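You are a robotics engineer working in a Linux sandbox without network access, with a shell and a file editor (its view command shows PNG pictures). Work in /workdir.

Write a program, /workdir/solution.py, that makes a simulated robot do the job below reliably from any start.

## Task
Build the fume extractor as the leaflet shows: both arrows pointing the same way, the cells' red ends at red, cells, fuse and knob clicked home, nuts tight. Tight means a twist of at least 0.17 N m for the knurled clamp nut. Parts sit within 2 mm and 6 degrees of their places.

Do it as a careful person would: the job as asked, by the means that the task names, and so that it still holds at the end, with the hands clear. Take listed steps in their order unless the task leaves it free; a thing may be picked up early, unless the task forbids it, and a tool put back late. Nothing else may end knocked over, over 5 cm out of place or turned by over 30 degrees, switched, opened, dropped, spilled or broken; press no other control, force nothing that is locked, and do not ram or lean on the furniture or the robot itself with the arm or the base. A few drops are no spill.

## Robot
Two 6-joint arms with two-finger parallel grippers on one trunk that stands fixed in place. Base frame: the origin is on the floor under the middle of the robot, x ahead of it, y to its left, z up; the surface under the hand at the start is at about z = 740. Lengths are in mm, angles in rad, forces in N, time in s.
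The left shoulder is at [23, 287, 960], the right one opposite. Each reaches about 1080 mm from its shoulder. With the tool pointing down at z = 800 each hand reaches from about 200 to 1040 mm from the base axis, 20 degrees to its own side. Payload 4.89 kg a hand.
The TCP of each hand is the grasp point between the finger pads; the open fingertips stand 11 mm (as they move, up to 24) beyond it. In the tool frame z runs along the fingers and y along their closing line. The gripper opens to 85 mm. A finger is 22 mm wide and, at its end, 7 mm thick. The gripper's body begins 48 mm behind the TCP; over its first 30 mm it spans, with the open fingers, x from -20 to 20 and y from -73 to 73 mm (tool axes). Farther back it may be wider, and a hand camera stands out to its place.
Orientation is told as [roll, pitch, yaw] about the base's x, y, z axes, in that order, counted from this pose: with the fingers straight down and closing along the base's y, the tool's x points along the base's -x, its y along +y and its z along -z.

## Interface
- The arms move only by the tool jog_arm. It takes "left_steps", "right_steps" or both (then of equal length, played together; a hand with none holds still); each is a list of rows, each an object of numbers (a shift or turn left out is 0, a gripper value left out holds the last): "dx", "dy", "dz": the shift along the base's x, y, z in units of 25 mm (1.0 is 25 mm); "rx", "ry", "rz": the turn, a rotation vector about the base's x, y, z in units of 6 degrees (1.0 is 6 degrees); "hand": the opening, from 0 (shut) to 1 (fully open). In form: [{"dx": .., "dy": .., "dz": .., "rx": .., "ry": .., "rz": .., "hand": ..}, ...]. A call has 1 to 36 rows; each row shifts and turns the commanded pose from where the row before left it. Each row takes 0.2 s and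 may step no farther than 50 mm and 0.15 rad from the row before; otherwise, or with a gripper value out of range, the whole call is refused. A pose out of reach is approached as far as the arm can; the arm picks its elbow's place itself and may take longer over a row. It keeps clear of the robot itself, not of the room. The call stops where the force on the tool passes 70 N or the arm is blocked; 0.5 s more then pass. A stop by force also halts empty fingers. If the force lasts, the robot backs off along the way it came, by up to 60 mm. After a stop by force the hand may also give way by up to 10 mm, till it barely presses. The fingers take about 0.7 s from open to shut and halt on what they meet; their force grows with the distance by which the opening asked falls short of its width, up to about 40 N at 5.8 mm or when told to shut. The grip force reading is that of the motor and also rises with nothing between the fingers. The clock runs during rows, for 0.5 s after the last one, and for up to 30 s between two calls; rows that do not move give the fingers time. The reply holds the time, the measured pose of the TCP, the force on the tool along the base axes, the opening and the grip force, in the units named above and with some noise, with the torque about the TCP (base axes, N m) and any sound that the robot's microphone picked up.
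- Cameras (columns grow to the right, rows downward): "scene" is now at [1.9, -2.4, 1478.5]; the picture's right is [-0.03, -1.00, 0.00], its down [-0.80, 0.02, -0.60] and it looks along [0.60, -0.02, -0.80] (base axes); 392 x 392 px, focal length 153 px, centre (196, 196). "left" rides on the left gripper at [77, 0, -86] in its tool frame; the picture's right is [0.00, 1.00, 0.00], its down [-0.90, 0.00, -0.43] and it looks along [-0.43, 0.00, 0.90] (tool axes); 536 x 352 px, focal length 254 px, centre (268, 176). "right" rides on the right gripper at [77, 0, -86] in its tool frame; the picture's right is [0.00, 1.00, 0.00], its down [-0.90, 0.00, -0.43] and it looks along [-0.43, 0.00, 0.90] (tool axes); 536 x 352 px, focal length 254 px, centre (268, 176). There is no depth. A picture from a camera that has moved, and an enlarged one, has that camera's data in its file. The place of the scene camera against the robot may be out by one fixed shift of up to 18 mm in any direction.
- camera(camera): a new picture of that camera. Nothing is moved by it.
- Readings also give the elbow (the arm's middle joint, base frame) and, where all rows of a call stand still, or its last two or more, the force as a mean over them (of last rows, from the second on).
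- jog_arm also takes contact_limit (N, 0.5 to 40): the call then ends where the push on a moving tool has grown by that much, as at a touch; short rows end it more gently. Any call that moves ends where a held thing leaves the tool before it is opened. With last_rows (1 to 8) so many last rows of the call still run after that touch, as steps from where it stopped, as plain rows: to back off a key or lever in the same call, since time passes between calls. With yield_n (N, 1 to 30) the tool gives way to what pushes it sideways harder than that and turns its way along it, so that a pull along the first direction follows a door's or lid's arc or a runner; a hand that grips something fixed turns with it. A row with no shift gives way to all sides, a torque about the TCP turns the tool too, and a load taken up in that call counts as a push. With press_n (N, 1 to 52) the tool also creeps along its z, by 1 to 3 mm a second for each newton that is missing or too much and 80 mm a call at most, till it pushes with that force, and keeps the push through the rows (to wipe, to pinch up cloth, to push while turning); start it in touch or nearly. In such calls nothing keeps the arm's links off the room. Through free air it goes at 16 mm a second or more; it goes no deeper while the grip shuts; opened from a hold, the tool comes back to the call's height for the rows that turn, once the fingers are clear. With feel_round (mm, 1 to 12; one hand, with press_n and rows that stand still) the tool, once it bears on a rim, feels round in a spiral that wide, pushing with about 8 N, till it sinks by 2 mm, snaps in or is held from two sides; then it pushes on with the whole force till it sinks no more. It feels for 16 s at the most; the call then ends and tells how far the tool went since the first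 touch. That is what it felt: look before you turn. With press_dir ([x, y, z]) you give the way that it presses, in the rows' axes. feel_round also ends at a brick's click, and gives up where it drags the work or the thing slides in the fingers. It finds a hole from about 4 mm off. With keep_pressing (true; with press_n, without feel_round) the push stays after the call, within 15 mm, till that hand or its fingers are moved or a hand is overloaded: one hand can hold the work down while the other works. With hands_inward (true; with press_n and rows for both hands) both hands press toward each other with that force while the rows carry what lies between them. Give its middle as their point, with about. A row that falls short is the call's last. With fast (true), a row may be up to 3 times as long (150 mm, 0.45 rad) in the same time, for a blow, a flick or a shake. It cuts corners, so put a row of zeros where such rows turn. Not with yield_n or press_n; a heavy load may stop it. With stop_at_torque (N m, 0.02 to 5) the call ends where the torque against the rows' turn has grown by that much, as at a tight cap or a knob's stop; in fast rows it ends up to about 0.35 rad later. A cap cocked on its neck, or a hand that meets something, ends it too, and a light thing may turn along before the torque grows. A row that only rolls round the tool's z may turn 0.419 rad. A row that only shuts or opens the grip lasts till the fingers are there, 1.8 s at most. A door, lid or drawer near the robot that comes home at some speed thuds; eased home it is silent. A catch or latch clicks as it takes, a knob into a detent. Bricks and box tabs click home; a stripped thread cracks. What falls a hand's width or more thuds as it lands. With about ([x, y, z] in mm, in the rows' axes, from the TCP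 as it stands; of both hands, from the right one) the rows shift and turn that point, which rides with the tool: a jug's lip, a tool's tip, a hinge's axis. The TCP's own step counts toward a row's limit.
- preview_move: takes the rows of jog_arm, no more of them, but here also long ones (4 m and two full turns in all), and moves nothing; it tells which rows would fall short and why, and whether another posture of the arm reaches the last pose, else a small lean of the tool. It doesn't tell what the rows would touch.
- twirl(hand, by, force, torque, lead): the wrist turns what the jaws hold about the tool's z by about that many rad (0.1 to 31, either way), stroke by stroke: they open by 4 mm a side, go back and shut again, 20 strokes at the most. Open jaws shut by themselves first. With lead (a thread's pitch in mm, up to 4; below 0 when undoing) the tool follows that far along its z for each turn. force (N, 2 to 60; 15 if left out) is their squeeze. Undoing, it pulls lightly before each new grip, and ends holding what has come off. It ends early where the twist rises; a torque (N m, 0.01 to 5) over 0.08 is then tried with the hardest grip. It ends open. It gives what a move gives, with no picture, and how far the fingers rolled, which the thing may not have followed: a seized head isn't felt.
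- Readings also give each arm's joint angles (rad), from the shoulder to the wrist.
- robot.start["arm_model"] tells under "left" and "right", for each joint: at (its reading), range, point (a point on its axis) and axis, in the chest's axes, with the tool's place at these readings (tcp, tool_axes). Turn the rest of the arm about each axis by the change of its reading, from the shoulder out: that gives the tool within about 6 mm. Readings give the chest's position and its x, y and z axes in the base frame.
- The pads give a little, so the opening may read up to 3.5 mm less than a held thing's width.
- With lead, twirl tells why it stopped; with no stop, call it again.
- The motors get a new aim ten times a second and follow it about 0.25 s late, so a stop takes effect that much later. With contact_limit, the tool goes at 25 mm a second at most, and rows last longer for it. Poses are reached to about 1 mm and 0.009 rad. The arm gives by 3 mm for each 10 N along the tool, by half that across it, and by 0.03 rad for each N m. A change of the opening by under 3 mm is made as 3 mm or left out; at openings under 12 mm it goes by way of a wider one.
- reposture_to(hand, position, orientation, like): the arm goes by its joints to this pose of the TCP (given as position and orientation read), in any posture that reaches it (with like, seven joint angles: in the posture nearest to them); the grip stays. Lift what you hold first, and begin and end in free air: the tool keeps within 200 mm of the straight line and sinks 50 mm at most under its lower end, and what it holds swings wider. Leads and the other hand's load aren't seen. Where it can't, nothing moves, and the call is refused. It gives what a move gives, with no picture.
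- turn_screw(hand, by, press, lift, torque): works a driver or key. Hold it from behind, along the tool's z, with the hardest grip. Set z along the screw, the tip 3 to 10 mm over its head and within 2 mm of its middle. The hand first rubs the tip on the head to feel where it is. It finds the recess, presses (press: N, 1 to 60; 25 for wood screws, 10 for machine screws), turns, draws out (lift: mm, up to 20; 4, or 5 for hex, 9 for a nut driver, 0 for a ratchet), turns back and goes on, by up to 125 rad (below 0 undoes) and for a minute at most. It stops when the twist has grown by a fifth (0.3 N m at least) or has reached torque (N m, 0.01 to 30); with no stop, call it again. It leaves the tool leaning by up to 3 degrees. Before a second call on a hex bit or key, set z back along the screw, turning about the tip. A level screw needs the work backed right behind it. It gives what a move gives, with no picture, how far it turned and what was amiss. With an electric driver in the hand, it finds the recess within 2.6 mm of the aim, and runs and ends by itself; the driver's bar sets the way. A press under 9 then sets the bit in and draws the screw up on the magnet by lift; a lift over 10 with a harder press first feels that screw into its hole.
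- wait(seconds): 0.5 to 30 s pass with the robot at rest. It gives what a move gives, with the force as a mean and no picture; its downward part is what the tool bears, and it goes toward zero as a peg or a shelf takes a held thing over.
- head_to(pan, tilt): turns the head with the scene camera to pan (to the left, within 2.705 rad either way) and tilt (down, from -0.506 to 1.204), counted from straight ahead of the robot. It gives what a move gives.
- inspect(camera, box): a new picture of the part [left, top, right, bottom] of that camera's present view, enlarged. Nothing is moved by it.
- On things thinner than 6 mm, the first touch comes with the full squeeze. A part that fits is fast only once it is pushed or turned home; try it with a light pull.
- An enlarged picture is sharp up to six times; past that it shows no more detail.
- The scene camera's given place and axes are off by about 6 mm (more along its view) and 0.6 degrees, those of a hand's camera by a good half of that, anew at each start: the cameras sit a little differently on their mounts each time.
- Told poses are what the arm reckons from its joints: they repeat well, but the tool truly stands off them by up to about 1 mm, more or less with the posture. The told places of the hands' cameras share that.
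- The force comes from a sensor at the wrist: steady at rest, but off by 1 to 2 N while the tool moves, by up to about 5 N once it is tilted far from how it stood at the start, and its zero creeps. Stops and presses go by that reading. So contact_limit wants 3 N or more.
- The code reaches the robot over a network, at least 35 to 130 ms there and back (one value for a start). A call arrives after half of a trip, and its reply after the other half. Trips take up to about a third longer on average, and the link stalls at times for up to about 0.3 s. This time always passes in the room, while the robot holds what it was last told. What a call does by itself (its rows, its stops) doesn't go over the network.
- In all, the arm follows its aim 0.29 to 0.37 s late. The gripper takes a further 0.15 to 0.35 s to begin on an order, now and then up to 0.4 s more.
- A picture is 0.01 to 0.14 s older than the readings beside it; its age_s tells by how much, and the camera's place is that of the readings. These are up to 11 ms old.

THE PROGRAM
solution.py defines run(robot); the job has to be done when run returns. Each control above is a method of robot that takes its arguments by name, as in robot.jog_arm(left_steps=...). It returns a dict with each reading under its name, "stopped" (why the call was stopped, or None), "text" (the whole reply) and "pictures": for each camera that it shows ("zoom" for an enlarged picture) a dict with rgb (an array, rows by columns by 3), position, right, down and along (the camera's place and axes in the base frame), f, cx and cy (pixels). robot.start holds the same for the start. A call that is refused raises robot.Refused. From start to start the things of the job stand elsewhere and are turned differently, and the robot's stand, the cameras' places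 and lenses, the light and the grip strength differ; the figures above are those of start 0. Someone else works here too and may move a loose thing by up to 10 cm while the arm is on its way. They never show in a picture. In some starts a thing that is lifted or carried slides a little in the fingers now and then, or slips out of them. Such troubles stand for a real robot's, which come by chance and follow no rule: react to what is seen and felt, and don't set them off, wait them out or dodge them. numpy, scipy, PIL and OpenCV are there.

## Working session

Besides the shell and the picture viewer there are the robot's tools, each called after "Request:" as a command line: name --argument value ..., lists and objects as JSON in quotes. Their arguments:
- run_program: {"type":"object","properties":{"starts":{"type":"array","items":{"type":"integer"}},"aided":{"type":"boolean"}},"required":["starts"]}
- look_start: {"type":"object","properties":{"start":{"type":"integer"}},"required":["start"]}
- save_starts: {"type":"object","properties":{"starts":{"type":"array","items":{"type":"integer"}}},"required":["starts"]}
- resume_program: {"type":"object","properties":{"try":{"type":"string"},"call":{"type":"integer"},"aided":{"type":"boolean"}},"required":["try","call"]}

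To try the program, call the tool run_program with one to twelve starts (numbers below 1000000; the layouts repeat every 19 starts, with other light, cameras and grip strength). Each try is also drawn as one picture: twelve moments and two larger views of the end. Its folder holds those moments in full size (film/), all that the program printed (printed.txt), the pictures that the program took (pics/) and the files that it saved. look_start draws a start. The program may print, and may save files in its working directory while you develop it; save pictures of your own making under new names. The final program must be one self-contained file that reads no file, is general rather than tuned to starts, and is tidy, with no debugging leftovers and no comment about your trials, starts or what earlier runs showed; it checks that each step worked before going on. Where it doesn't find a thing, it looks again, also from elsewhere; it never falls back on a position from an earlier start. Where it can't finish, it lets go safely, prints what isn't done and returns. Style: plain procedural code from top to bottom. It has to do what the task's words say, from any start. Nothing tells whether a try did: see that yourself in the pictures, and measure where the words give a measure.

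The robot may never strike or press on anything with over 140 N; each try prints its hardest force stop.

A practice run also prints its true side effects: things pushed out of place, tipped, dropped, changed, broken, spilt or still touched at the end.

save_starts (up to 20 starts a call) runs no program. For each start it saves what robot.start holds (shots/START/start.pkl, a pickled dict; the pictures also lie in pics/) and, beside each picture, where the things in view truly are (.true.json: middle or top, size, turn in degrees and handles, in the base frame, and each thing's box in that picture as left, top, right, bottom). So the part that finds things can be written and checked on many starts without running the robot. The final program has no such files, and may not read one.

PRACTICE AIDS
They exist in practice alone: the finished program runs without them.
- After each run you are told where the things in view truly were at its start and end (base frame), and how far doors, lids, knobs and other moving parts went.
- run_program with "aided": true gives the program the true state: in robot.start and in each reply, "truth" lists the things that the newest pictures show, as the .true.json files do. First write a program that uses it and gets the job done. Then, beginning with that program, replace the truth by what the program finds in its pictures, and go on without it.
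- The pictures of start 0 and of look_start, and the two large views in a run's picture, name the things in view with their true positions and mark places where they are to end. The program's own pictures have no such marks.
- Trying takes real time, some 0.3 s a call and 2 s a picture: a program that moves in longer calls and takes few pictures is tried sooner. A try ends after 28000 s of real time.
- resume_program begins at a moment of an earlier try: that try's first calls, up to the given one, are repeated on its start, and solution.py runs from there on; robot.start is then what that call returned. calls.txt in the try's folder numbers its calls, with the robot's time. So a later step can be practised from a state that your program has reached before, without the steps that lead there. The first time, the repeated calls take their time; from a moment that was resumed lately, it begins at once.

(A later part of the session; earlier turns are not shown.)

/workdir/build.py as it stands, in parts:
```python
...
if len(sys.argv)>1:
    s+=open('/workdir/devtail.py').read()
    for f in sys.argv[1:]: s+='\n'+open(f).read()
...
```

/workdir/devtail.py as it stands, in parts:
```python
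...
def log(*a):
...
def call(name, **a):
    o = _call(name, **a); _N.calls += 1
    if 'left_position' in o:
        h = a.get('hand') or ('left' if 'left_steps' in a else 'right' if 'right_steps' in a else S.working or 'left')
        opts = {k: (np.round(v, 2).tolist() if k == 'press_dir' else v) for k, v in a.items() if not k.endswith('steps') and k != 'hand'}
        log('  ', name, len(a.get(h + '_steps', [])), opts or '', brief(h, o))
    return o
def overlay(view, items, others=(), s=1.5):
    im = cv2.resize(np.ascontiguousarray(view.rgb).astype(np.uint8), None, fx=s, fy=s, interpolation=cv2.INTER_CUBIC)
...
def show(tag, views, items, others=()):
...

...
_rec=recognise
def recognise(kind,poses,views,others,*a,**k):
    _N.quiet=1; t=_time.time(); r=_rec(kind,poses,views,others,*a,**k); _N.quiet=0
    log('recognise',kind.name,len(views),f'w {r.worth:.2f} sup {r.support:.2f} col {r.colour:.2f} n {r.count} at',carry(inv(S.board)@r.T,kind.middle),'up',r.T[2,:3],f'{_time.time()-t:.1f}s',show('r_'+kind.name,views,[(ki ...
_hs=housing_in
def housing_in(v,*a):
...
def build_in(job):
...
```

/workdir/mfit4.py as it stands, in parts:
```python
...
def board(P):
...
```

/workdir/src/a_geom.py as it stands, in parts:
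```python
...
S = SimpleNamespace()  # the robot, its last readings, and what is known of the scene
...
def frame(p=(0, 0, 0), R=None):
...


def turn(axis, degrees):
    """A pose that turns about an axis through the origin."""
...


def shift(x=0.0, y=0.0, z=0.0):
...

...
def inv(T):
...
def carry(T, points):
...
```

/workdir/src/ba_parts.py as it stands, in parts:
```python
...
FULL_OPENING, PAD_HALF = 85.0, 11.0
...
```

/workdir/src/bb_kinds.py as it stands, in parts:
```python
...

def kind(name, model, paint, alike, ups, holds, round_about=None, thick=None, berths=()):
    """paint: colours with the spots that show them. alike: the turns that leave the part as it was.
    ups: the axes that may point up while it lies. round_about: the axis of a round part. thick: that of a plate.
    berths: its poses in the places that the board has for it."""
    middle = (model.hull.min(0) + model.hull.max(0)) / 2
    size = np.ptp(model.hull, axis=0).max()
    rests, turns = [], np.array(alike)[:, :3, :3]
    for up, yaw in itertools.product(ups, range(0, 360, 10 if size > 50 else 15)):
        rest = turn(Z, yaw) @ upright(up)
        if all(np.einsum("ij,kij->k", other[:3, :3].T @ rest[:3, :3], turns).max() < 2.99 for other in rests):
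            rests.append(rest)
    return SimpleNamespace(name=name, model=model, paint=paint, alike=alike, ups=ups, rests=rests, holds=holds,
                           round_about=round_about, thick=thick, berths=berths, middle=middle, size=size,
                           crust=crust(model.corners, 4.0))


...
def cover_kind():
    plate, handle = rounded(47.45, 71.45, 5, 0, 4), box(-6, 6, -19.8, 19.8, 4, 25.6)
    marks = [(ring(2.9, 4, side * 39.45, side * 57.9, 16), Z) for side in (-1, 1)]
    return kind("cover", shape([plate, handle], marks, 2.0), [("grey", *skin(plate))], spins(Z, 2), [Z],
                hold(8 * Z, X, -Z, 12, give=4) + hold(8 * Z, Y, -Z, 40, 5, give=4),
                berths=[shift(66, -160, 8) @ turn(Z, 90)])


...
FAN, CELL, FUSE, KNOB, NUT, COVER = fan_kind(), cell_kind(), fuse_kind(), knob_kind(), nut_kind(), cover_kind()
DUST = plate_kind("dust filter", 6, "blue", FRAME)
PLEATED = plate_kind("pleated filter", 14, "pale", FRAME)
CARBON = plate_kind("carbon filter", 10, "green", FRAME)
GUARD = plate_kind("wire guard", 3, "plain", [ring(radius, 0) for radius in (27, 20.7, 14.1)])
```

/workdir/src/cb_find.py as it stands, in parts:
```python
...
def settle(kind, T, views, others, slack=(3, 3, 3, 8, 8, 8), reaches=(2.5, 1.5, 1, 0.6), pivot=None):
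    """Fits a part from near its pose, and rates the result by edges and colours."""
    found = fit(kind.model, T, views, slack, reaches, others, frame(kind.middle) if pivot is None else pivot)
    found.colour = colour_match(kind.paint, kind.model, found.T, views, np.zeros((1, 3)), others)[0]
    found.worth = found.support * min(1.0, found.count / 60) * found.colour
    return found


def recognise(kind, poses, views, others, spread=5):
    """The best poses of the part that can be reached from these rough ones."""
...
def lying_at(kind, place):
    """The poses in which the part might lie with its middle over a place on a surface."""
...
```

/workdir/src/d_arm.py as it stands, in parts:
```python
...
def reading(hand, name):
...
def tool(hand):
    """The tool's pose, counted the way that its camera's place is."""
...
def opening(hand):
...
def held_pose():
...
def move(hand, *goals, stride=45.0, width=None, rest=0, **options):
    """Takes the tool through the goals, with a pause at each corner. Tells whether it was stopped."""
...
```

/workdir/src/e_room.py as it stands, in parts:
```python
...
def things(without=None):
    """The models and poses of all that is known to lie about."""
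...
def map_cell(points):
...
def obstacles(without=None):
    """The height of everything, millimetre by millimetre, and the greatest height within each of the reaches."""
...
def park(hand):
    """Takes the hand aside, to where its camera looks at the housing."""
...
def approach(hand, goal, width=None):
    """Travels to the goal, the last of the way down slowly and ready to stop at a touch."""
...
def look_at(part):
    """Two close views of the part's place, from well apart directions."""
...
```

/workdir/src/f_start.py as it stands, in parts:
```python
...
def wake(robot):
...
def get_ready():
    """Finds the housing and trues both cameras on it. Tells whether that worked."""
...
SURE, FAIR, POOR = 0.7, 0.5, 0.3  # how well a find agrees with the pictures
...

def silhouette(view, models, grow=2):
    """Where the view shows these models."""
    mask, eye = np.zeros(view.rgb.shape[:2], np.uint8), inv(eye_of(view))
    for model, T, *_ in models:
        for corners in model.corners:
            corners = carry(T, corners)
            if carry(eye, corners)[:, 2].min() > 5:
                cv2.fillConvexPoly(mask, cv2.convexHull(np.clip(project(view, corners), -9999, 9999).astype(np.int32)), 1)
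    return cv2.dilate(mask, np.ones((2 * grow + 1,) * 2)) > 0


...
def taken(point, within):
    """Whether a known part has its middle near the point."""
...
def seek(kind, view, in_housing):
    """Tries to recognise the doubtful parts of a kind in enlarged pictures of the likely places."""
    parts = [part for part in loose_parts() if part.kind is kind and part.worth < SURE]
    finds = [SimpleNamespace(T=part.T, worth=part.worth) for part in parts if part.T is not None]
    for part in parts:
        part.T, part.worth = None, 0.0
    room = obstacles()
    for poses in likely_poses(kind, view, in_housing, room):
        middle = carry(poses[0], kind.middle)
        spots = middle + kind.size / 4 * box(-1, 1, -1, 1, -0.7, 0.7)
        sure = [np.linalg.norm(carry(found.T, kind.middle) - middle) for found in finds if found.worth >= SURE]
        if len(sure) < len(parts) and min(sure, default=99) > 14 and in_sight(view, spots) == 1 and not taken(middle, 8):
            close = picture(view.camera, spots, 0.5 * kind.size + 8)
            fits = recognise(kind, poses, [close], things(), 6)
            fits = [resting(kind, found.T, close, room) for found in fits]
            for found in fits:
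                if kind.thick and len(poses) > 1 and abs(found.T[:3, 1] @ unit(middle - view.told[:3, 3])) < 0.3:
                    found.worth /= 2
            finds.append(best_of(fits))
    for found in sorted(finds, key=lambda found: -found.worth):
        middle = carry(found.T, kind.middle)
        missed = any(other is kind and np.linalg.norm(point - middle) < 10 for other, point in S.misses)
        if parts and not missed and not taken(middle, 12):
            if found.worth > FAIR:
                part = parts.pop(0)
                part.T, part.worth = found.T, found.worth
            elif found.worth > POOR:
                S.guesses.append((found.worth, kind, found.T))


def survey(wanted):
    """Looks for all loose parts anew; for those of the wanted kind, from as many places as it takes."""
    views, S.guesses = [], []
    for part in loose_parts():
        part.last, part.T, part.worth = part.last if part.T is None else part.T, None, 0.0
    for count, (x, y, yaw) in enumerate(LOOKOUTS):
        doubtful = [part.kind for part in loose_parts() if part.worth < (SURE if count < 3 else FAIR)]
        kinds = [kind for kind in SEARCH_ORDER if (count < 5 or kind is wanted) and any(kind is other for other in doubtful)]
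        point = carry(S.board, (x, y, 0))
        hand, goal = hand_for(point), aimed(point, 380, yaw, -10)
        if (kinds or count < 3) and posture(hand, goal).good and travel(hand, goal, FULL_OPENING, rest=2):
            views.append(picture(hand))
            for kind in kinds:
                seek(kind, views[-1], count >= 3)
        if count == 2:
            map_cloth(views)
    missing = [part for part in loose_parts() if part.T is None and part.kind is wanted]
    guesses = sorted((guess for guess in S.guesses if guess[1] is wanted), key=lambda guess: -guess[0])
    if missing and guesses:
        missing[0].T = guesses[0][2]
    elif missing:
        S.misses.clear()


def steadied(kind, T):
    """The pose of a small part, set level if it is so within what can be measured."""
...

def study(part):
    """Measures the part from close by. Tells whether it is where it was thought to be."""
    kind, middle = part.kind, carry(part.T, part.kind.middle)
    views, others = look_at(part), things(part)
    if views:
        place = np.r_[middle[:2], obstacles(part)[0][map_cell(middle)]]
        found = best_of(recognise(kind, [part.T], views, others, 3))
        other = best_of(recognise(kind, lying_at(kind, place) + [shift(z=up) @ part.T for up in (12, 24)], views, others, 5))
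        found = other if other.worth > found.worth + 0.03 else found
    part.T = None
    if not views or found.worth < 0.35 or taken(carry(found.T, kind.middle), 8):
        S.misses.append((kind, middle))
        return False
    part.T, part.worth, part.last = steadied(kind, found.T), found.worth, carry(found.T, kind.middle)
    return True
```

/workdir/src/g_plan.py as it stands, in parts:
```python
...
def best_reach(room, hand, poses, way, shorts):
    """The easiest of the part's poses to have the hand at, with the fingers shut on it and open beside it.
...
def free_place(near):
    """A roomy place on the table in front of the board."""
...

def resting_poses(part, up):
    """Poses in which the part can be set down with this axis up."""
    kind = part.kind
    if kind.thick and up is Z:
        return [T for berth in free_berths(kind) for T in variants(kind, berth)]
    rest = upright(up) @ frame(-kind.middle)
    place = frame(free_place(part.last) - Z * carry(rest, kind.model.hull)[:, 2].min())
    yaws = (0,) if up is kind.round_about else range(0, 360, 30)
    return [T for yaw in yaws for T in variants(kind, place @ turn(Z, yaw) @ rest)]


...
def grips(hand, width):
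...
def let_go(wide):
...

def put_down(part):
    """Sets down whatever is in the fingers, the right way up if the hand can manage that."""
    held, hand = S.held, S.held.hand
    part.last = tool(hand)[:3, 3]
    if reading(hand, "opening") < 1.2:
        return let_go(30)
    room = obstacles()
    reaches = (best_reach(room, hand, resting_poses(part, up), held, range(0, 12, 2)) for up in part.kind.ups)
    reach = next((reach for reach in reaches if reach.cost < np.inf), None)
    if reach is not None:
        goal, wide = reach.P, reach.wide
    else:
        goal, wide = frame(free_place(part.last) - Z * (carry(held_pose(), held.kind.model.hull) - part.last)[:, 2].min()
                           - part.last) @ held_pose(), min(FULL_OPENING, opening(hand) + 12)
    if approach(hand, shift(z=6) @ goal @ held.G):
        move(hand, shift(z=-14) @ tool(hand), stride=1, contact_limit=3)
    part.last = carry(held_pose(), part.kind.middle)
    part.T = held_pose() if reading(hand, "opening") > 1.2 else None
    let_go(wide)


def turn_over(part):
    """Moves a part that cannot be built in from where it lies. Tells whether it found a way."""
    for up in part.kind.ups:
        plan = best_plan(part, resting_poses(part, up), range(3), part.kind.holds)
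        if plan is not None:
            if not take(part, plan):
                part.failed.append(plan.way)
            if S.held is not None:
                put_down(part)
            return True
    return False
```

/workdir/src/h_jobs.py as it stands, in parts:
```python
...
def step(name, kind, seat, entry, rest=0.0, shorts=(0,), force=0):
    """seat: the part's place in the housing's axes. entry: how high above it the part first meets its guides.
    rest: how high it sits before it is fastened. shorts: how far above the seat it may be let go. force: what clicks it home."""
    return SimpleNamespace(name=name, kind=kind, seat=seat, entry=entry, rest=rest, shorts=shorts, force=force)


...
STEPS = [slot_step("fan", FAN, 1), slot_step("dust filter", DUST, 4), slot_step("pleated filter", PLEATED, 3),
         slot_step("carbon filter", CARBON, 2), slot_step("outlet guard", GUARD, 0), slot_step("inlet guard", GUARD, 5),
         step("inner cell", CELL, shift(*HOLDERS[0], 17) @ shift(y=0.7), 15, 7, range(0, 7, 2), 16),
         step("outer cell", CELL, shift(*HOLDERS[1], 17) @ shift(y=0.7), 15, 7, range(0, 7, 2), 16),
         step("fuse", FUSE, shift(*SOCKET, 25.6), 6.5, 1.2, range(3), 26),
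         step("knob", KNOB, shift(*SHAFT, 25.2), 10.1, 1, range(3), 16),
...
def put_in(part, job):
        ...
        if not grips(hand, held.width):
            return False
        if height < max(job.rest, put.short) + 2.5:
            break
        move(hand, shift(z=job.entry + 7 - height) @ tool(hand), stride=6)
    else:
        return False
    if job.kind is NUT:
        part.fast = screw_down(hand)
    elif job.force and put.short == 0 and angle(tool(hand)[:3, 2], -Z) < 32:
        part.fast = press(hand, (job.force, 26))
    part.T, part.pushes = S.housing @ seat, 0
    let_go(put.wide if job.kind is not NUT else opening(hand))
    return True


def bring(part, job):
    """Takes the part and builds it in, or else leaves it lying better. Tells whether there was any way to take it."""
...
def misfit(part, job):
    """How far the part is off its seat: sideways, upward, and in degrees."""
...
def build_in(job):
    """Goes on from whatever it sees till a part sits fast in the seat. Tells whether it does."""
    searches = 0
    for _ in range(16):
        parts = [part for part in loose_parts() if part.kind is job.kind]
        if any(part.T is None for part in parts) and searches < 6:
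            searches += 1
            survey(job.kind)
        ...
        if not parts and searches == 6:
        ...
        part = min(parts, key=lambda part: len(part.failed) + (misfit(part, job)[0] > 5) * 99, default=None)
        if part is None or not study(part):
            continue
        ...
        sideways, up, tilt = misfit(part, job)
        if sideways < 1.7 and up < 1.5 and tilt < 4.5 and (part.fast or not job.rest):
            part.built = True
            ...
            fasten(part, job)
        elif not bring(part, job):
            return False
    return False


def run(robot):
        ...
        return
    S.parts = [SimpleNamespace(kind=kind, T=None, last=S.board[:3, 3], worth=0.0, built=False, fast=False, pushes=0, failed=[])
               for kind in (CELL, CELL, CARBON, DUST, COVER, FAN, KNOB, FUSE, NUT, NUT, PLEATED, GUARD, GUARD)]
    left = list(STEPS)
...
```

```bash
cd /workdir; python3 - <<'E'
def sub(p,*pairs):
    s=open(p).read()
    for a,b in pairs:
        assert a in s,(p,a)
        s=s.replace(a,b)
    open(p,'w').write(s)
sub('src/bb_kinds.py',("thick=None, berths=()):","thick=None, berths=(), shows=1.0):"),
 ("berths: its poses in the places that the board has for it.","berths: its poses in the places that the board has for it. shows: the share of its edges that stand out."),
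 ("berths=berths, middle","berths=berths, shows=shows, middle"),
 ("berths=[shift(66, -160, 8) @ turn(Z, 90)])","berths=[shift(66, -160, 8) @ turn(Z, 90)], shows=0.82)"))
sub('src/cb_find.py',("found.worth = found.support * min(1.0, found.count / 60) * found.colour","found.worth = found.support / kind.shows * min(1.0, found.count / 60) * found.colour"))
sub('src/f_start.py',
 ("""            fits = [resting(kind, found.T, close, room) for found in fits]
""","""            fits = [resting(kind, T, close, room) for T in [found.T for found in fits] + poses[:1]]
"""),
 ("""        part.last, part.T, part.worth = part.last if part.T is None else part.T, None, 0.0
""","""        lose(part, part.last if part.T is None else part.T)
"""),
 ('''def silhouette(''','''def lose(part, last):
    """Notes that it is no longer known where the part is."""
    part.T, part.worth, part.last = None, 0.0, last


def silhouette('''))
s=open('src/f_start.py').read(); a=s.index('def study')
s=s[:a]+'''def study(part, least):
    """Measures the part from close by. Tells whether it is there, with at least this agreement."""
    kind, others, first = part.kind, things(part), part.T
    for _ in range(2):
        middle, views = carry(part.T, kind.middle), look_at(part)
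        if not views:
            break
        place = np.r_[middle[:2], obstacles(part)[0][map_cell(middle)]]
        rough = lying_at(kind, place) + [shift(z=up) @ part.T for up in (-12, 12, 24)]
        near = best_of([settle(kind, part.T, views, others)] + recognise(kind, [part.T], views, others, 3))
        far = best_of(recognise(kind, rough, views, others, 5))
        found = far if far.worth > near.worth + 0.03 else near
        part.T, part.worth = steadied(kind, found.T), found.worth
        if found.worth < POOR or found.worth > 0.8 or np.linalg.norm(carry(part.T, kind.middle) - middle) < 5:
            break
    T, worth = part.T, part.worth
    lose(part, first)
    if not views or worth < least or taken(carry(T, kind.middle), 8):
        S.misses.append((kind, carry(first, kind.middle)))
        return False
    part.T, part.worth = T, worth
    return True
'''
open('src/f_start.py','w').write(s)
sub('src/g_plan.py',
 ('''def resting_poses(part, up):
    """Poses in which the part can be set down with this axis up."""
    kind = part.kind
''','''def resting_poses(kind, up, near):
    """Poses in which a part can be set down with this axis up."""
'''),("free_place(part.last) - Z * carry(rest","free_place(near) - Z * carry(rest"),
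 ("""    part.T = None
    return not move""","""    lose(part, found.T)
    return not move"""),
 ("resting_poses(part, up), range(3)","resting_poses(part.kind, up, part.T[:3, 3]), range(3)"))
s=open('src/g_plan.py').read(); a=s.index('def put_down'); b=s.index('def turn_over')
s=s[:a]+'''def put_down(part):
    """Sets down whatever is in the fingers, the right way up if the hand can manage that."""
    held, hand, kind, near = S.held, S.held.hand, part.kind, held_pose()[:3, 3]
    room, wide = obstacles(), min(FULL_OPENING, opening(hand) + 12)
    if reading(hand, "opening") > 1.2:
        reaches = (best_reach(room, hand, resting_poses(kind, up, near), held, range(0, 12, 2)) for up in kind.ups)
        reach = next((reach for reach in reaches if reach.cost < np.inf), None)
        goal = frame(free_place(near) - near - Z * (carry(held_pose(), kind.model.hull) - near)[:, 2].min()) @ held_pose()
        if reach is not None:
            goal, wide = reach.P, max(reach.wide, opening(hand) + 5)
        if approach(hand, shift(z=6) @ goal @ held.G):
            move(hand, shift(z=-14) @ tool(hand), stride=1, contact_limit=3)
    lose(part, held_pose())
    if grips(hand, held.width):
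        part.T = part.last
    let_go(wide)


'''+s[b:]
open('src/g_plan.py','w').write(s)
sub('src/h_jobs.py',
 ("rest=rest, shorts=shorts, force=force)","rest=rest, shorts=shorts, force=force,\n                           fast=False, pushes=0)"),
 ("part.fast","job.fast"),("part.T, part.pushes = S.housing @ seat, 0","part.T, job.pushes = S.housing @ seat, 0"),("part.pushes","job.pushes"),
 ("""not study(part):""","""not study(part, 0.55 if searches < 3 else 0.4):"""),
 ("sideways < 1.7 and up < 1.5 and tilt < 4.5","sideways < 2.5 and up < 1.5 and tilt < 5"),
 ("""        elif not bring(part, job):
            return False
""","""        elif not bring(part, job) or (part.T is not None and misfit(part, job)[0] > 3 and len(part.failed) % 4 == 3):
            lose(part, part.T)
"""),
 ("""last=S.board[:3, 3], worth=0.0, built=False, fast=False, pushes=0, failed=[])
               for kind in (CELL, CELL, CARBON, DUST, COVER, FAN, KNOB, FUSE, NUT, NUT, PLEATED, GUARD, GUARD)]""","""last=None, worth=0.0, built=False, failed=[]) for job in STEPS]"""),
 ("SimpleNamespace(kind=kind, T=None, last","SimpleNamespace(kind=job.kind, T=None, last"))
sub('devtail.py',("""    _N.quiet=1; t=_time.time(); r=_rec(kind,poses,views,others,*a,**k); _N.quiet=0
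""","""    _N.quiet=1; t=_time.time(); rs=_rec(kind,poses,views,others,*a,**k); _N.quiet=0; r=best_of(rs)
    if len(views)==1: return rs
"""),("others)); return r\n_hs","""others)); return rs
_rest=resting
def resting(kind,T,view,room):
    _N.quiet=1; r=_rest(kind,T,view,room); _N.quiet=0; r.kind=kind; r.view=view; return r
_best=best_of
def best_of(f):
    r=_best(f)
    if hasattr(r,'kind'): log('seek',r.kind.name,f'w {r.worth:.2f} sup {r.support:.2f} col {r.colour:.2f} n {r.count} at',carry(inv(S.board)@r.T,r.kind.middle),'up',r.T[2,:3],show('s_'+r.kind.name,[r.view],[(r.kind.model,r.T)],things()) if r.worth>0.3 else '')
    return r
_hs"""),
 ("    return o\ndef overlay","    if name=='twirl': log('TWIRL',{k:v for k,v in o.items() if not k.startswith(('left_','right_','chest','head','pictures','text','truth'))})\n    return o\ndef overlay"))
E
cat > x4.py <<'E'
def run(robot):
    wake(robot)
    try:
        if not get_ready(): return
        S.parts = [SimpleNamespace(kind=job.kind, T=None, last=None, worth=0.0, built=False, failed=[]) for job in STEPS]
        print([job.name for job in STEPS[6:] if not build_in(job)])
        park(S.working)
    finally: print('t',round(S.now['time']),'real',round(_time.time()-_N.t0),'notes',' '.join(_N.notes))
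E
python3 build.py x4.py
```

```text
1690 lines
```

Request:
run_program --starts '[0,3,5,6,11,14]'

```text
start 0: the program ran to its end; ended at 964 s after 582 calls; force stops 0; side effects: none; picture: runs/014_start0/film.png
truly, at the start (base frame, mm): wire guard middle [543.0, 105.0, 780.0], turned 0.0 degrees; dust filter middle [645.0, 105.0, 780.0], turned 0.0 degrees; pleated filter middle [735.0, 105.0, 780.0], turned 0.0 degrees; carbon filter middle [499.0, 105.0, 780.0], turned 0.0 degrees; fan insert middle [752.0, 209.0, 752.0], turned -99.0 degrees; wire guard middle [689.0, 105.0, 780.0], turned 0.0 degrees; duct cover middle [665.0, -228.0, 770.0], turned -84.0 degrees; lithium cell middle [585.0, -215.0, 763.0], turned -90.0 degrees; knurled clamp nut middle [458.0, -212.0, 751.0], turned -76.0 degrees; lithium cell middle [545.0, -215.0, 763.0], turned -90.0 degrees; knurled clamp nut middle [411.0, -266.0, 748.0], turned 175.0 degrees; flat fuse middle [499.0, -95.0, 761.0], turned -90.0 degrees; speed control knob middle [450.0, -111.0, 748.0], turned -102.0 degrees; extractor housing middle [623.0, -55.0, 787.0], turned -90.0 degrees; yellow towel middle [611.0, 331.0, 762.0], its own corners [[663.0, 442.0, 747.0], [567.0, 430.0, 741.0], [550.0, 373.0, 749.0], [689.0, 239.0, 741.0]], 20% lying open; extractor kit board middle [621.0, -55.0, 752.0], turned -90.0 degrees
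truly, at the end (base frame, mm): wire guard middle [543.0, 105.0, 780.0], turned 0.0 degrees; dust filter middle [645.0, 105.0, 780.0], turned 0.0 degrees; pleated filter middle [735.0, 105.0, 780.0], turned 0.0 degrees; carbon filter middle [499.0, 105.0, 780.0], turned 0.0 degrees; fan insert middle [752.0, 209.0, 752.0], turned -99.0 degrees; wire guard middle [689.0, 105.0, 780.0], turned 0.0 degrees; duct cover middle [655.0, -55.0, 829.0], turned 90.0 degrees; lithium cell middle [563.0, -19.0, 768.0], turned -90.0 degrees; knurled clamp nut middle [458.0, -212.0, 751.0], turned -76.0 degrees; lithium cell middle [595.0, -19.0, 768.0], turned -90.0 degrees; knurled clamp nut middle [616.0, -113.0, 830.0], turned -152.0 degrees; flat fuse middle [573.0, -83.0, 786.0], turned -90.0 degrees; speed control knob middle [573.0, -113.0, 784.0], turned -53.0 degrees; teal t-shirt middle [568.0, -629.0, 786.0], its own corners (two of the hem, then the upper outer ends) [[469.0, -586.0, 742.0], [501.0, -605.0, 741.0], [471.0, -669.0, 770.0], [471.0, -654.0, 744.0]], the middle of its top edge [626.0, -650.0, 818.0], 12% lying open; yellow towel middle [611.0, 331.0, 762.0], its own corners [[663.0, 442.0, 747.0], [567.0, 430.0, 741.0], [550.0, 373.0, 749.0], [689.0, 239.0, 741.0]], 20% lying open
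['far nut']
t 964 real 1140 notes survey(cell) fasten(cell) fasten(cell) turn_over(nut) survey(nut) turn_over(nut) survey(nut) turn_over(nut) survey(nut) turn_over(nut) survey(nut) turn_over(nut) survey(nut) turn_over(nut) survey(nut) turn_over(nut)

start 3: the program ran to its end; ended at 915 s after 434 calls; force stops 0; side effects: none; picture: runs/014_start3/film.png
truly, at the start (base frame, mm): wire guard middle [643.0, 155.0, 780.0], turned 0.0 degrees; dust filter middle [745.0, 155.0, 780.0], turned 0.0 degrees; pleated filter middle [835.0, 155.0, 780.0], turned 0.0 degrees; carbon filter middle [599.0, 155.0, 780.0], turned 0.0 degrees; fan insert middle [836.0, 62.0, 780.0], turned -12.0 degrees; wire guard middle [789.0, 155.0, 780.0], turned 0.0 degrees; duct cover middle [781.0, -215.0, 767.0], turned 98.0 degrees; lithium cell middle [685.0, -165.0, 763.0], turned -90.0 degrees; knurled clamp nut middle [599.0, -145.0, 758.0], turned -90.0 degrees; lithium cell middle [645.0, -165.0, 763.0], turned -90.0 degrees; knurled clamp nut middle [507.0, -199.0, 748.0], turned -102.0 degrees; flat fuse middle [573.0, -33.0, 752.0], turned 115.0 degrees; speed control knob middle [520.0, -51.0, 748.0], turned 112.0 degrees; extractor housing middle [723.0, -5.0, 787.0], turned -90.0 degrees; extractor kit board middle [721.0, -5.0, 752.0], turned -90.0 degrees; yellow towel middle [711.0, 381.0, 762.0], its own corners [[763.0, 492.0, 747.0], [667.0, 480.0, 741.0], [650.0, 423.0, 749.0], [789.0, 289.0, 741.0]], 20% lying open
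truly, at the end (base frame, mm): wire guard middle [643.0, 155.0, 780.0], turned 0.0 degrees; dust filter middle [745.0, 155.0, 780.0], turned 0.0 degrees; pleated filter middle [835.0, 155.0, 780.0], turned 0.0 degrees; carbon filter middle [599.0, 155.0, 780.0], turned 0.0 degrees; fan insert middle [836.0, 62.0, 780.0], turned -12.0 degrees; wire guard middle [789.0, 155.0, 780.0], turned 0.0 degrees; duct cover middle [756.0, -5.0, 829.0], turned -90.0 degrees; lithium cell middle [663.0, 32.0, 768.0], turned -90.0 degrees; knurled clamp nut middle [716.0, -62.0, 830.0], turned -60.0 degrees; lithium cell middle [696.0, 32.0, 768.0], turned -90.0 degrees; knurled clamp nut middle [795.0, 54.0, 828.0], turned 56.0 degrees; flat fuse middle [674.0, -32.0, 786.0], turned 90.0 degrees; speed control knob middle [674.0, -62.0, 784.0], turned -148.0 degrees; teal t-shirt middle [668.0, -579.0, 786.0], its own corners (two of the hem, then the upper outer ends) [[569.0, -536.0, 742.0], [601.0, -555.0, 741.0], [571.0, -619.0, 770.0], [571.0, -604.0, 744.0]], the middle of its top edge [726.0, -600.0, 818.0], 12% lying open; yellow towel middle [711.0, 381.0, 762.0], its own corners [[763.0, 492.0, 747.0], [667.0, 480.0, 741.0], [650.0, 423.0, 749.0], [789.0, 289.0, 741.0]], 20% lying open
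[]
t 915 real 910 notes survey(cell) fasten(cell) fasten(cell) put_in(fuse) put_down(fuse) fasten(fuse) fasten(knob) fasten(nut)

start 5: the program ran to its end; ended at 1912 s after 1279 calls; force stops 0; side effects: none; picture: runs/014_start5/film.png
truly, at the start (base frame, mm): wire guard middle [543.0, 55.0, 780.0], turned 0.0 degrees; dust filter middle [645.0, 55.0, 780.0], turned 0.0 degrees; pleated filter middle [735.0, 55.0, 780.0], turned 0.0 degrees; carbon filter middle [499.0, 55.0, 780.0], turned 0.0 degrees; fan insert middle [589.0, 112.0, 780.0], turned -115.0 degrees; wire guard middle [689.0, 55.0, 780.0], turned 0.0 degrees; duct cover middle [689.0, -265.0, 771.0], turned 0.0 degrees; lithium cell middle [586.0, -265.0, 763.0], turned -90.0 degrees; knurled clamp nut middle [461.0, -238.0, 749.0], turned -10.0 degrees; lithium cell middle [524.0, -252.0, 759.0], turned -32.0 degrees; knurled clamp nut middle [444.0, -364.0, 748.0], turned -56.0 degrees; flat fuse middle [435.0, -110.0, 742.0], turned 179.0 degrees; speed control knob middle [438.0, -200.0, 748.0], turned -89.0 degrees; extractor housing middle [623.0, -105.0, 787.0], turned -90.0 degrees; extractor kit board middle [621.0, -105.0, 752.0], turned -90.0 degrees; yellow towel middle [611.0, 281.0, 762.0], its own corners [[663.0, 392.0, 747.0], [567.0, 380.0, 741.0], [550.0, 323.0, 749.0], [689.0, 189.0, 741.0]], 20% lying open
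truly, at the end (base frame, mm): wire guard middle [543.0, 55.0, 780.0], turned 0.0 degrees; dust filter middle [645.0, 55.0, 780.0], turned 0.0 degrees; pleated filter middle [735.0, 55.0, 780.0], turned 0.0 degrees; carbon filter middle [499.0, 55.0, 780.0], turned 0.0 degrees; fan insert middle [589.0, 112.0, 780.0], turned -115.0 degrees; wire guard middle [689.0, 55.0, 780.0], turned 0.0 degrees; duct cover middle [655.0, -104.0, 829.0], turned 90.0 degrees; lithium cell middle [595.0, -68.0, 768.0], turned -90.0 degrees; knurled clamp nut middle [410.0, -9.0, 750.0], turned 101.0 degrees; lithium cell middle [524.0, -252.0, 759.0], turned -32.0 degrees; knurled clamp nut middle [616.0, -162.0, 828.0], turned 48.0 degrees; flat fuse middle [574.0, -132.0, 786.0], turned 90.0 degrees; speed control knob middle [574.0, -162.0, 784.0], turned -99.0 degrees; teal t-shirt middle [568.0, -679.0, 786.0], its own corners (two of the hem, then the upper outer ends) [[469.0, -636.0, 742.0], [501.0, -654.0, 741.0], [471.0, -718.0, 770.0], [471.0, -704.0, 744.0]], the middle of its top edge [626.0, -700.0, 818.0], 12% lying open; yellow towel middle [611.0, 281.0, 762.0], its own corners [[663.0, 392.0, 747.0], [567.0, 380.0, 741.0], [550.0, 323.0, 749.0], [689.0, 189.0, 741.0]], 20% lying open
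['outer cell', 'far nut']
t 1912 real 2981 notes survey(cell) fasten(cell) turn_over(cell) survey(cell) turn_over(cell) survey(cell) turn_over(cell) survey(cell) turn_over(cell) survey(cell) turn_over(cell) survey(cell) turn_over(cell) survey(cell) turn_over(cell) put_in(fuse) put_down(fuse) take(fuse) take(fuse) survey(fuse) take(fuse) study(fuse) survey(fuse) fasten(fuse) take(knob) take(knob) take(knob) survey(knob) fasten(nut) put_in(nut) put_down(nut) study(nut) survey(nut) study(nut) survey(nut) study(nut) survey(nut) turn_over(nut) survey(nut) study(nut) survey(nut) study(nut) survey(nut) turn_over(nut)

start 6: the program ran to its end; ended at 1204 s after 787 calls; force stops 0; side effects: none; picture: runs/014_start6/film.png
truly, at the start (base frame, mm): wire guard middle [543.0, 205.0, 780.0], turned 0.0 degrees; dust filter middle [645.0, 205.0, 780.0], turned 0.0 degrees; pleated filter middle [735.0, 205.0, 780.0], turned 0.0 degrees; carbon filter middle [499.0, 205.0, 780.0], turned 0.0 degrees; fan insert middle [593.0, 205.0, 780.0], turned 0.0 degrees; wire guard middle [689.0, 205.0, 780.0], turned 0.0 degrees; duct cover middle [679.0, -184.0, 764.0], turned -77.0 degrees; lithium cell middle [585.0, -115.0, 763.0], turned -90.0 degrees; knurled clamp nut middle [456.0, -124.0, 748.0], turned -111.0 degrees; lithium cell middle [545.0, -115.0, 763.0], turned -90.0 degrees; knurled clamp nut middle [506.0, -170.0, 758.0], turned 69.0 degrees; flat fuse middle [413.0, 78.0, 742.0], turned 36.0 degrees; speed control knob middle [456.0, -56.0, 750.0], turned -67.0 degrees; teal t-shirt middle [568.0, -529.0, 786.0], its own corners (two of the hem, then the upper outer ends) [[469.0, -486.0, 742.0], [501.0, -505.0, 741.0], [471.0, -569.0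, 770.0], [471.0, -554.0, 744.0]], the middle of its top edge [626.0, -550.0, 818.0], 12% lying open; extractor housing middle [623.0, 45.0, 787.0], turned -90.0 degrees; extractor kit board middle [621.0, 45.0, 752.0], turned -90.0 degrees
truly, at the end (base frame, mm): wire guard middle [543.0, 206.0, 780.0], turned 0.0 degrees; dust filter middle [645.0, 206.0, 780.0], turned 0.0 degrees; pleated filter middle [735.0, 206.0, 780.0], turned 0.0 degrees; carbon filter middle [499.0, 206.0, 780.0], turned 0.0 degrees; fan insert middle [593.0, 206.0, 780.0], turned 0.0 degrees; wire guard middle [689.0, 206.0, 780.0], turned 0.0 degrees; duct cover middle [655.0, 46.0, 829.0], turned 90.0 degrees; lithium cell middle [562.0, 82.0, 768.0], turned -90.0 degrees; knurled clamp nut middle [364.0, 95.0, 748.0], turned -45.0 degrees; lithium cell middle [595.0, 82.0, 768.0], turned -90.0 degrees; knurled clamp nut middle [616.0, -11.0, 830.0], turned 101.0 degrees; flat fuse middle [573.0, 18.0, 786.0], turned 91.0 degrees; speed control knob middle [573.0, -12.0, 784.0], turned 94.0 degrees; teal t-shirt middle [568.0, -529.0, 786.0], its own corners (two of the hem, then the upper outer ends) [[469.0, -486.0, 742.0], [501.0, -505.0, 741.0], [471.0, -569.0, 770.0], [471.0, -554.0, 744.0]], the middle of its top edge [626.0, -550.0, 818.0], 12% lying open; yellow towel middle [611.0, 431.0, 762.0], its own corners [[663.0, 542.0, 747.0], [567.0, 530.0, 741.0], [550.0, 473.0, 749.0], [689.0, 339.0, 741.0]], 20% lying open
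['far nut']
t 1204 real 1326 notes survey(cell) fasten(cell) fasten(cell) fasten(fuse) fasten(knob) put_in(nut) put_down(nut) put_in(nut) put_down(nut) put_in(nut) put_down(nut) survey(nut) put_down(nut) turn_over(nut) survey(nut) put_down(nut) turn_over(nut) survey(nut) put_down(nut) turn_over(nut) survey(nut) put_down(nut) turn_over(nut) survey(nut) put_down(nut) turn_over(nut) survey(nut) put_down(nut) turn_over(nut)

start 11: the program ran to its end; ended at 1437 s after 902 calls; force stops 0; side effects: none; picture: runs/014_start11/film.png
truly, at the start (base frame, mm): wire guard middle [693.0, 105.0, 780.0], turned 0.0 degrees; dust filter middle [795.0, 105.0, 780.0], turned 0.0 degrees; pleated filter middle [885.0, 105.0, 780.0], turned 0.0 degrees; carbon filter middle [649.0, 105.0, 780.0], turned 0.0 degrees; fan insert middle [868.0, 218.0, 752.0], turned 178.0 degrees; wire guard middle [839.0, 105.0, 780.0], turned 0.0 degrees; duct cover middle [839.0, -215.0, 771.0], turned 0.0 degrees; lithium cell middle [736.0, -215.0, 763.0], turned -90.0 degrees; knurled clamp nut middle [589.0, -192.0, 748.0], turned -153.0 degrees; lithium cell middle [696.0, -215.0, 763.0], turned -90.0 degrees; knurled clamp nut middle [575.0, -272.0, 748.0], turned -13.0 degrees; flat fuse middle [544.0, -78.0, 742.0], turned 52.0 degrees; speed control knob middle [554.0, -138.0, 748.0], turned 76.0 degrees
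truly, at the end (base frame, mm): wire guard middle [693.0, 106.0, 780.0], turned 0.0 degrees; dust filter middle [795.0, 106.0, 780.0], turned 0.0 degrees; pleated filter middle [885.0, 106.0, 780.0], turned 0.0 degrees; carbon filter middle [649.0, 106.0, 780.0], turned 0.0 degrees; fan insert middle [868.0, 218.0, 752.0], turned 178.0 degrees; wire guard middle [839.0, 106.0, 780.0], turned 0.0 degrees; duct cover middle [805.0, -55.0, 829.0], turned 90.0 degrees; lithium cell middle [746.0, -19.0, 768.0], turned -90.0 degrees; knurled clamp nut middle [483.0, -206.0, 751.0], turned -120.0 degrees; lithium cell middle [713.0, -19.0, 768.0], turned -90.0 degrees; knurled clamp nut middle [766.0, -113.0, 830.0], turned 18.0 degrees; flat fuse middle [723.0, -83.0, 786.0], turned 90.0 degrees; speed control knob middle [723.0, -113.0, 784.0], turned 4.0 degrees; yellow towel middle [761.0, 331.0, 762.0], its own corners [[813.0, 443.0, 746.0], [717.0, 430.0, 741.0], [700.0, 373.0, 749.0], [839.0, 239.0, 741.0]], 20% lying open; teal t-shirt middle [718.0, -629.0, 786.0], its own corners (two of the hem, then the upper outer ends) [[619.0, -586.0, 742.0], [651.0, -604.0, 741.0], [621.0, -668.0, 770.0], [621.0, -654.0, 744.0]], the middle of its top edge [776.0, -650.0, 818.0], 12% lying open
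['far nut']
t 1437 real 1754 notes survey(cell) take(cell) put_down(cell) survey(cell) fasten(cell) fasten(cell) fasten(fuse) put_in(nut) put_down(nut) put_down(nut) turn_over(nut) turn_over(nut) survey(nut) turn_over(nut) survey(nut) turn_over(nut) survey(nut) turn_over(nut) survey(nut) turn_over(nut) survey(nut) turn_over(nut) survey(nut) turn_over(nut) survey(nut) turn_over(nut) survey(nut) turn_over(nut) survey(nut) turn_over(nut) survey(nut) turn_over(nut) survey(nut) turn_over(nut) survey(nut) turn_over(nut)

start 14: the program ran to its end; ended at 2138 s after 1345 calls; force stops 0; side effects: none; picture: runs/014_start14/film.png
truly, at the start (base frame, mm): wire guard middle [593.0, 205.0, 780.0], turned 0.0 degrees; dust filter middle [695.0, 205.0, 780.0], turned 0.0 degrees; pleated filter middle [785.0, 205.0, 780.0], turned 0.0 degrees; carbon filter middle [549.0, 205.0, 780.0], turned 0.0 degrees; fan insert middle [642.0, 248.0, 780.0], turned 68.0 degrees; wire guard middle [739.0, 205.0, 780.0], turned 0.0 degrees; duct cover middle [756.0, -143.0, 769.0], turned 92.0 degrees; lithium cell middle [680.0, -93.0, 759.0], turned -84.0 degrees; lithium cell middle [595.0, -115.0, 763.0], turned -90.0 degrees; flat fuse middle [564.0, -16.0, 752.0], turned 42.0 degrees; yellow towel middle [661.0, 431.0, 762.0], its own corners [[713.0, 542.0, 747.0], [617.0, 530.0, 741.0], [600.0, 473.0, 749.0], [739.0, 339.0, 741.0]], 20% lying open; teal t-shirt middle [618.0, -529.0, 786.0], its own corners (two of the hem, then the upper outer ends) [[519.0, -486.0, 742.0], [551.0, -505.0, 741.0], [521.0, -569.0, 770.0], [521.0, -554.0, 744.0]], the middle of its top edge [676.0, -550.0, 818.0], 12% lying open; extractor housing middle [673.0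, 45.0, 787.0], turned -90.0 degrees; extractor kit board middle [671.0, 45.0, 752.0], turned -90.0 degrees; extractor leaflet middle [937.0, 24.0, 873.0], turned -91.0 degrees
truly, at the end (base frame, mm): wire guard middle [593.0, 205.0, 780.0], turned 0.0 degrees; dust filter middle [695.0, 205.0, 780.0], turned 0.0 degrees; pleated filter middle [785.0, 205.0, 780.0], turned 0.0 degrees; carbon filter middle [549.0, 205.0, 780.0], turned 0.0 degrees; fan insert middle [642.0, 248.0, 780.0], turned 68.0 degrees; wire guard middle [739.0, 205.0, 780.0], turned 0.0 degrees; duct cover middle [705.0, 44.0, 829.0], turned 90.0 degrees; lithium cell middle [680.0, -93.0, 759.0], turned -84.0 degrees; knurled clamp nut middle [665.0, -13.0, 830.0], turned 72.0 degrees; lithium cell middle [645.0, 80.0, 768.0], turned -90.0 degrees; knurled clamp nut middle [412.0, 94.0, 748.0], turned -14.0 degrees; flat fuse middle [564.0, -16.0, 752.0], turned 42.0 degrees; speed control knob middle [623.0, -14.0, 784.0], turned -112.0 degrees; yellow towel middle [661.0, 431.0, 762.0], its own corners [[713.0, 542.0, 747.0], [617.0, 530.0, 741.0], [600.0, 473.0, 749.0], [739.0, 339.0, 741.0]], 20% lying open; teal t-shirt middle [618.0, -529.0, 786.0], its own corners (two of the hem, then the upper outer ends) [[519.0, -486.0, 742.0], [551.0, -505.0, 741.0], [521.0, -569.0, 770.0], [521.0, -554.0, 744.0]], the middle of its top edge [676.0, -550.0, 818.0], 12% lying open
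['outer cell', 'fuse', 'far nut']
t 2138 real 2446 notes survey(cell) fasten(cell) turn_over(cell) survey(cell) turn_over(cell) survey(cell) turn_over(cell) survey(cell) turn_over(cell) survey(cell) turn_over(cell) survey(cell) turn_over(cell) survey(cell) turn_over(cell) turn_over(fuse) survey(fuse) turn_over(fuse) survey(fuse) turn_over(fuse) survey(fuse) turn_over(fuse) survey(fuse) turn_over(fuse) survey(fuse) turn_over(fuse) survey(fuse) turn_over(fuse) fasten(knob) put_in(nut) put_down(nut) take(nut) take(nut) survey(nut) put_in(nut) put_down(nut) put_in(nut) put_down(nut) put_down(nut) turn_over(nut) put_down(nut) turn_over(nut) put_down(nut) turn_over(nut) put_down(nut) turn_over(nut) put_down(nut) turn_over(nut) put_down(nut) turn_over(nut) put_down(nut) turn_over(nut) put_down(nut) turn_over(nut) take(nut) turn_over(nut) take(nut) turn_over(nut) survey(nut) put_down(nut) turn_over(nut)
```

```bash
cd /workdir; cat > lg.sh <<'E'
#!/bin/bash
# lg.sh run from to  [all]
if [ -z "$4" ]; then F='jog_arm|housing|seek|settle'; else F='housing (left|right)|seek'; fi
awk "/$2/{p=1} p{print} p&&/$3/{exit}" runs/$1/log.txt | grep -v -E "$F" | sed -e 's/stopped in row/STOP row/; s/: the force on the tool changed by as much as was asked//; s/ M=\[[^]]*\]//; s/ (left hand)//; s/ (right hand)//; s/contact_limit/cl/; s/, .press_dir.: \[0, 0, -1\]//' | cut -c1-${W:-190}
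E
chmod +x lg.sh; ./lg.sh 014_start3 '= inner cell' 'done inner cell' all | sed -n '12,80p'
```

```text
[  89.9 c59] settle cell w 0.76 sup 0.87 col 0.87 n 359 moved [-0.06  0.57  0.75  1.53 -3.16 -0.23] o016_cell.jpg
[  89.9 c59] recognise cell 2 w 0.76 sup 0.86 col 0.87 n 360 at [ -78.43 -159.5    11.86] up [0.46 0.   0.89] 1.4s o017_r_cell.jpg
[  89.9 c59] recognise cell 2 w 0.75 sup 0.86 col 0.87 n 358 at [ -78.44 -159.5    11.91] up [0.24 0.01 0.97] 5.3s o018_r_cell.jpg
[  89.9 c59] << study True
[  89.9 c59] plan cell 1.7s cost 13.9 right hold 1 take 3.1 short 0 wide 30
[  89.9 c59] >> take cell
[  99.9 c60]    jog_arm 23  r p=[ -78.3 -160.1   86.3] o=[-0.3 -0.2 90.1] F=[0.2, 0.5, 0.6] w=30.0 g=0.0 
[ 102.4 c61]    jog_arm 9 {'cl': 10} r p=[ -77.6 -159.5   51.3] o=[-0.3 -0.2 90.5] F=[-0.2, 0.7, 1.2] w=30.0 g=0.0 
[ 102.4 c62] settle cell w 0.73 sup 0.82 col 0.89 n 183 moved [-0.11  0.11 -0.   -0.06  0.   -0.05] o019_cell.jpg
[ 103.5 c63]    jog_arm 1  r p=[ -78.8 -158.8   45.5] o=[-0.3 -0.2 90.5] F=[0.5, 0.1, 0.8] w=30.0 g=0.1 
[ 105.7 c64]    jog_arm 7 {'cl': 6} r p=[ -78.5 -159.    31.7] o=[-0.3 -0.2 90.5] F=[0.3, 0.5, 0.8] w=30.0 g=0.1 
[ 107.0 c65]    jog_arm 1  r p=[ -78.9 -159.1   31.7] o=[-0.6 -0.2 90.2] F=[-0.5, 0.4, 0.8] w=18.3 g=25.5 
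[ 108.6 c66]    jog_arm 4  r p=[ -78.5 -159.    53.7] o=[-0.6 -0.2 90.2] F=[0.4, 0.5, -1.1] w=17.9 g=25.8 
[ 108.6 c66] << take True
[ 108.6 c66] >> put_in cell
[ 110.0 c67]    jog_arm 2  r p=[ -77.9 -159.    98.6] o=[-0.6 -0.2 90.2] F=[-0.5, 0.5, -0.7] w=17.9 g=25.7 
[ 111.8 c68]    jog_arm 5  r p=[-36.9  36.8  98.7] o=[-25.2   0.1  90.2] F=[0.4, 1.3, -0.5] w=17.9 g=25.6 
[ 113.3 c69]    jog_arm 4  r p=[-36.2  36.4  66.2] o=[-25.7   0.   90.2] F=[-0.2, 1.4, 0.2] w=17.9 g=25.5 
[ 113.3 c72] settle cell w 0.64 sup 0.83 col 0.77 n 248 moved [ 0.07  0.04  0.08  0.58 -0.   -0.09] o020_cell.jpg
[ 113.3 c72] settle cell w 0.64 sup 0.83 col 0.77 n 248 moved [ 0.07  0.04  0.08  0.58 -0.   -0.09] o021_cell.jpg
[ 113.3 c72] hold True change in tool [ 0.16 -0.07 -0.07  0.   -0.58  0.1 ]
[ 113.3 c72] >> line_up 
[ 115.5 c73]    jog_arm 1  r p=[-36.   36.2  56.7] o=[-25.2   0.5  90.2] F=[0.2, 1.3, -0.3] w=17.9 g=25.5 
[ 117.1 c74]    jog_arm 4  r p=[-36.7  37.   53.1] o=[-25.2   0.5  89.7] F=[0.2, 1.9, 0.2] w=17.9 g=26.0 
[ 117.1 c77] settle cell w 0.62 sup 0.83 col 0.75 n 248 moved [ 0.   -0.02  0.12  0.05  0.    0.07] o022_cell.jpg
[ 117.1 c77] settle cell w 0.62 sup 0.83 col 0.75 n 248 moved [ 0.   -0.02  0.12  0.05  0.    0.07] o023_cell.jpg
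[ 117.1 c77] hold True change in tool [ 0.04 -0.   -0.12 -0.   -0.05 -0.07]
[ 119.0 c78]    jog_arm 1  r p=[-37.1  36.8  56. ] o=[-25.3   1.   90.1] F=[0.0, 1.5, -0.7] w=17.9 g=26.0 
[ 120.6 c79]    jog_arm 4  r p=[-36.1  36.8  52.7] o=[-25.7   0.5  90.2] F=[-0.2, 1.1, -0.4] w=17.9 g=25.8 
[ 120.6 c82] settle cell w 0.62 sup 0.83 col 0.74 n 250 moved [-0.04  0.01 -0.13 -0.15 -0.    0.03] o024_cell.jpg
[ 120.6 c82] settle cell w 0.62 sup 0.83 col 0.74 n 250 moved [-0.04  0.01 -0.13 -0.15 -0.    0.03] o025_cell.jpg
[ 120.6 c82] hold True change in tool [-0.06  0.04  0.13  0.    0.15 -0.03]
[ 122.6 c83]    jog_arm 1  r p=[-36.1  36.2  57.2] o=[-25.2   0.5  89.7] F=[0.0, 1.6, -0.7] w=17.9 g=26.2 
[ 124.3 c84]    jog_arm 5  r p=[-36.1  36.4  53.2] o=[-25.2   0.5  89.7] F=[-0.5, 2.0, 0.0] w=17.9 g=26.4 
[ 124.3 c87] settle cell w 0.63 sup 0.83 col 0.76 n 250 moved [ 0.02  0.03 -0.11 -0.02 -0.01 -0.09] o026_cell.jpg
[ 124.3 c87] settle cell w 0.63 sup 0.83 col 0.76 n 250 moved [ 0.02  0.03 -0.11 -0.02 -0.01 -0.09] o027_cell.jpg
[ 124.3 c87] hold True change in tool [-0.03 -0.02  0.11  0.01  0.02  0.09]
[ 126.2 c88]    jog_arm 1  r p=[-36.8  36.6  56.4] o=[-25.7   0.5  90.2] F=[-0.2, 1.6, -0.5] w=17.9 g=25.4 
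[ 127.9 c89]    jog_arm 4  r p=[-36.6  36.8  52.9] o=[-25.2   0.5  90.2] F=[-0.1, 1.8, 0.0] w=17.9 g=26.0 
[ 127.9 c92] settle cell w 0.66 sup 0.83 col 0.79 n 248 moved [ 0.01 -0.05  0.18  0.11  0.    0.01] o028_cell.jpg
[ 127.9 c92] settle cell w 0.66 sup 0.83 col 0.79 n 248 moved [ 0.01 -0.05  0.18  0.11  0.    0.01] o029_cell.jpg
[ 127.9 c92] hold True change in tool [ 0.08 -0.01 -0.19 -0.   -0.11 -0.01]
[ 127.9 c92] << line_up True
[ 127.9 c92] >> sink 
[ 131.7 c93]    jog_arm 10 {'cl': 4} r p=[-36.5  37.   44.1] o=[-25.2   0.5  90.2] F=[0.2, 1.6, 0.0] w=17.9 g=25.8 
[ 132.8 c94]    jog_arm 2 {'cl': 8} r p=[-36.2  36.8  41. ] o=[-25.5   0.4  90.1] F=[-1.2, 0.4, 6.4] w=17.9 g=25.9 
[ 135.6 c95]    jog_arm 9 {'cl': 4} r p=[-36.5  36.7  35.4] o=[-25.6   0.2  90.1] F=[0.0, 1.0, 1.3] w=17.9 g=26.1 heard: snap | STOP row 9
[ 135.6 c95] << sink 0.6533196255774385
[ 135.6 c95] >> press 
[ 137.7 c96]    jog_arm 7 {'press_n': 16} r p=[-36.5  36.8  35.1] o=[-25.8   0.1  90. ] F=[-0.5, -0.9, 14.5] w=17.9 g=25.5 
[ 139.9 c97]    jog_arm 7 {'press_n': 26} r p=[-35.4  37.2  32.5] o=[-26.2   0.1  90. ] F=[-0.8, -1.7, 22.9] w=17.9 g=25.6 
[ 142.0 c98]    jog_arm 7 {'press_n': 2} r p=[-35.8  37.3  32.7] o=[-25.4   0.1  90.1] F=[4.0, 2.0, 1.8] w=17.9 g=25.9 
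[ 142.0 c98] << press False
[ 143.8 c99]    jog_arm 1  r p=[-35.7  37.4  33. ] o=[-25.4   0.1  90.1] F=[0.1, 1.7, 1.2] w=24.2 g=0.2 
[ 145.2 c100]    jog_arm 3  r p=[-42.6  36.6  44.2] o=[-25.4   0.1  90.1] F=[0.4, 1.2, -0.1] w=24.2 g=0.0 
[ 145.2 c100] << put_in True
[ 145.2 c100] >> study cell
[ 146.4 c101]    jog_arm 1  r p=[-42.4  36.7  73.8] o=[-25.4   0.1  90.1] F=[-0.1, 1.8, -0.4] w=24.2 g=0.1 
[ 150.0 c102]    jog_arm 14  r p=[-59.3  35.9 127.3] o=[  0.3 -14.7  -0.1] F=[-0.1, 0.7, 0.0] w=24.2 g=0.0 
[ 153.8 c104]    jog_arm 14  r p=[-28.2  67.  126.8] o=[ -0.4 -15.1 -89.7] F=[-0.9, 0.2, 0.3] w=24.2 g=0.1 
[ 153.8 c105] settle cell w 0.62 sup 0.93 col 0.67 n 314 moved [-0.2   0.58  0.07 -0.01  2.02  0.13] o030_cell.jpg
[ 153.8 c105] recognise cell 2 w 0.70 sup 0.94 col 0.75 n 310 at [-28.25  36.91  17.18] up [ 0.64 -0.    0.76] 0.9s o031_r_cell.jpg
[ 153.8 c105] recognise cell 2 w 0.69 sup 0.94 col 0.74 n 310 at [-28.25  36.91  17.18] up [ 0.64 -0.    0.76] 3.9s o032_r_cell.jpg
[ 153.8 c105] << study True
[ 153.8 c106] >> fasten cell
[ 161.0 c107]    jog_arm 12  r p=[-27.4  36.1 106.7] o=[0.  0.1 0.1] F=[-0.3, 0.5, 0.2] w=0.0 g=21.5 
[ 162.0 c108]    jog_arm 1  r p=[-28.7  34.9  91.5] o=[ 0.  -0.1  0. ] F=[0.1, 0.6, 0.3] w=0.0 g=21.0 
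[ 164.6 c109]    jog_arm 9 {'cl': 10} r p=[-27.3  36.1  56.7] o=[-0.3 -0.2  0.4] F=[-0.3, 0.9, 0.5] w=0.0 g=21.0 
[ 167.2 c110]    jog_arm 12 {'cl': 4} r p=[-27.7  36.3  50.2] o=[-0.3 -0.2  0.4] F=[-0.3, 0.9, 1.6] w=0.0 g=20.3 STOP row 10
```

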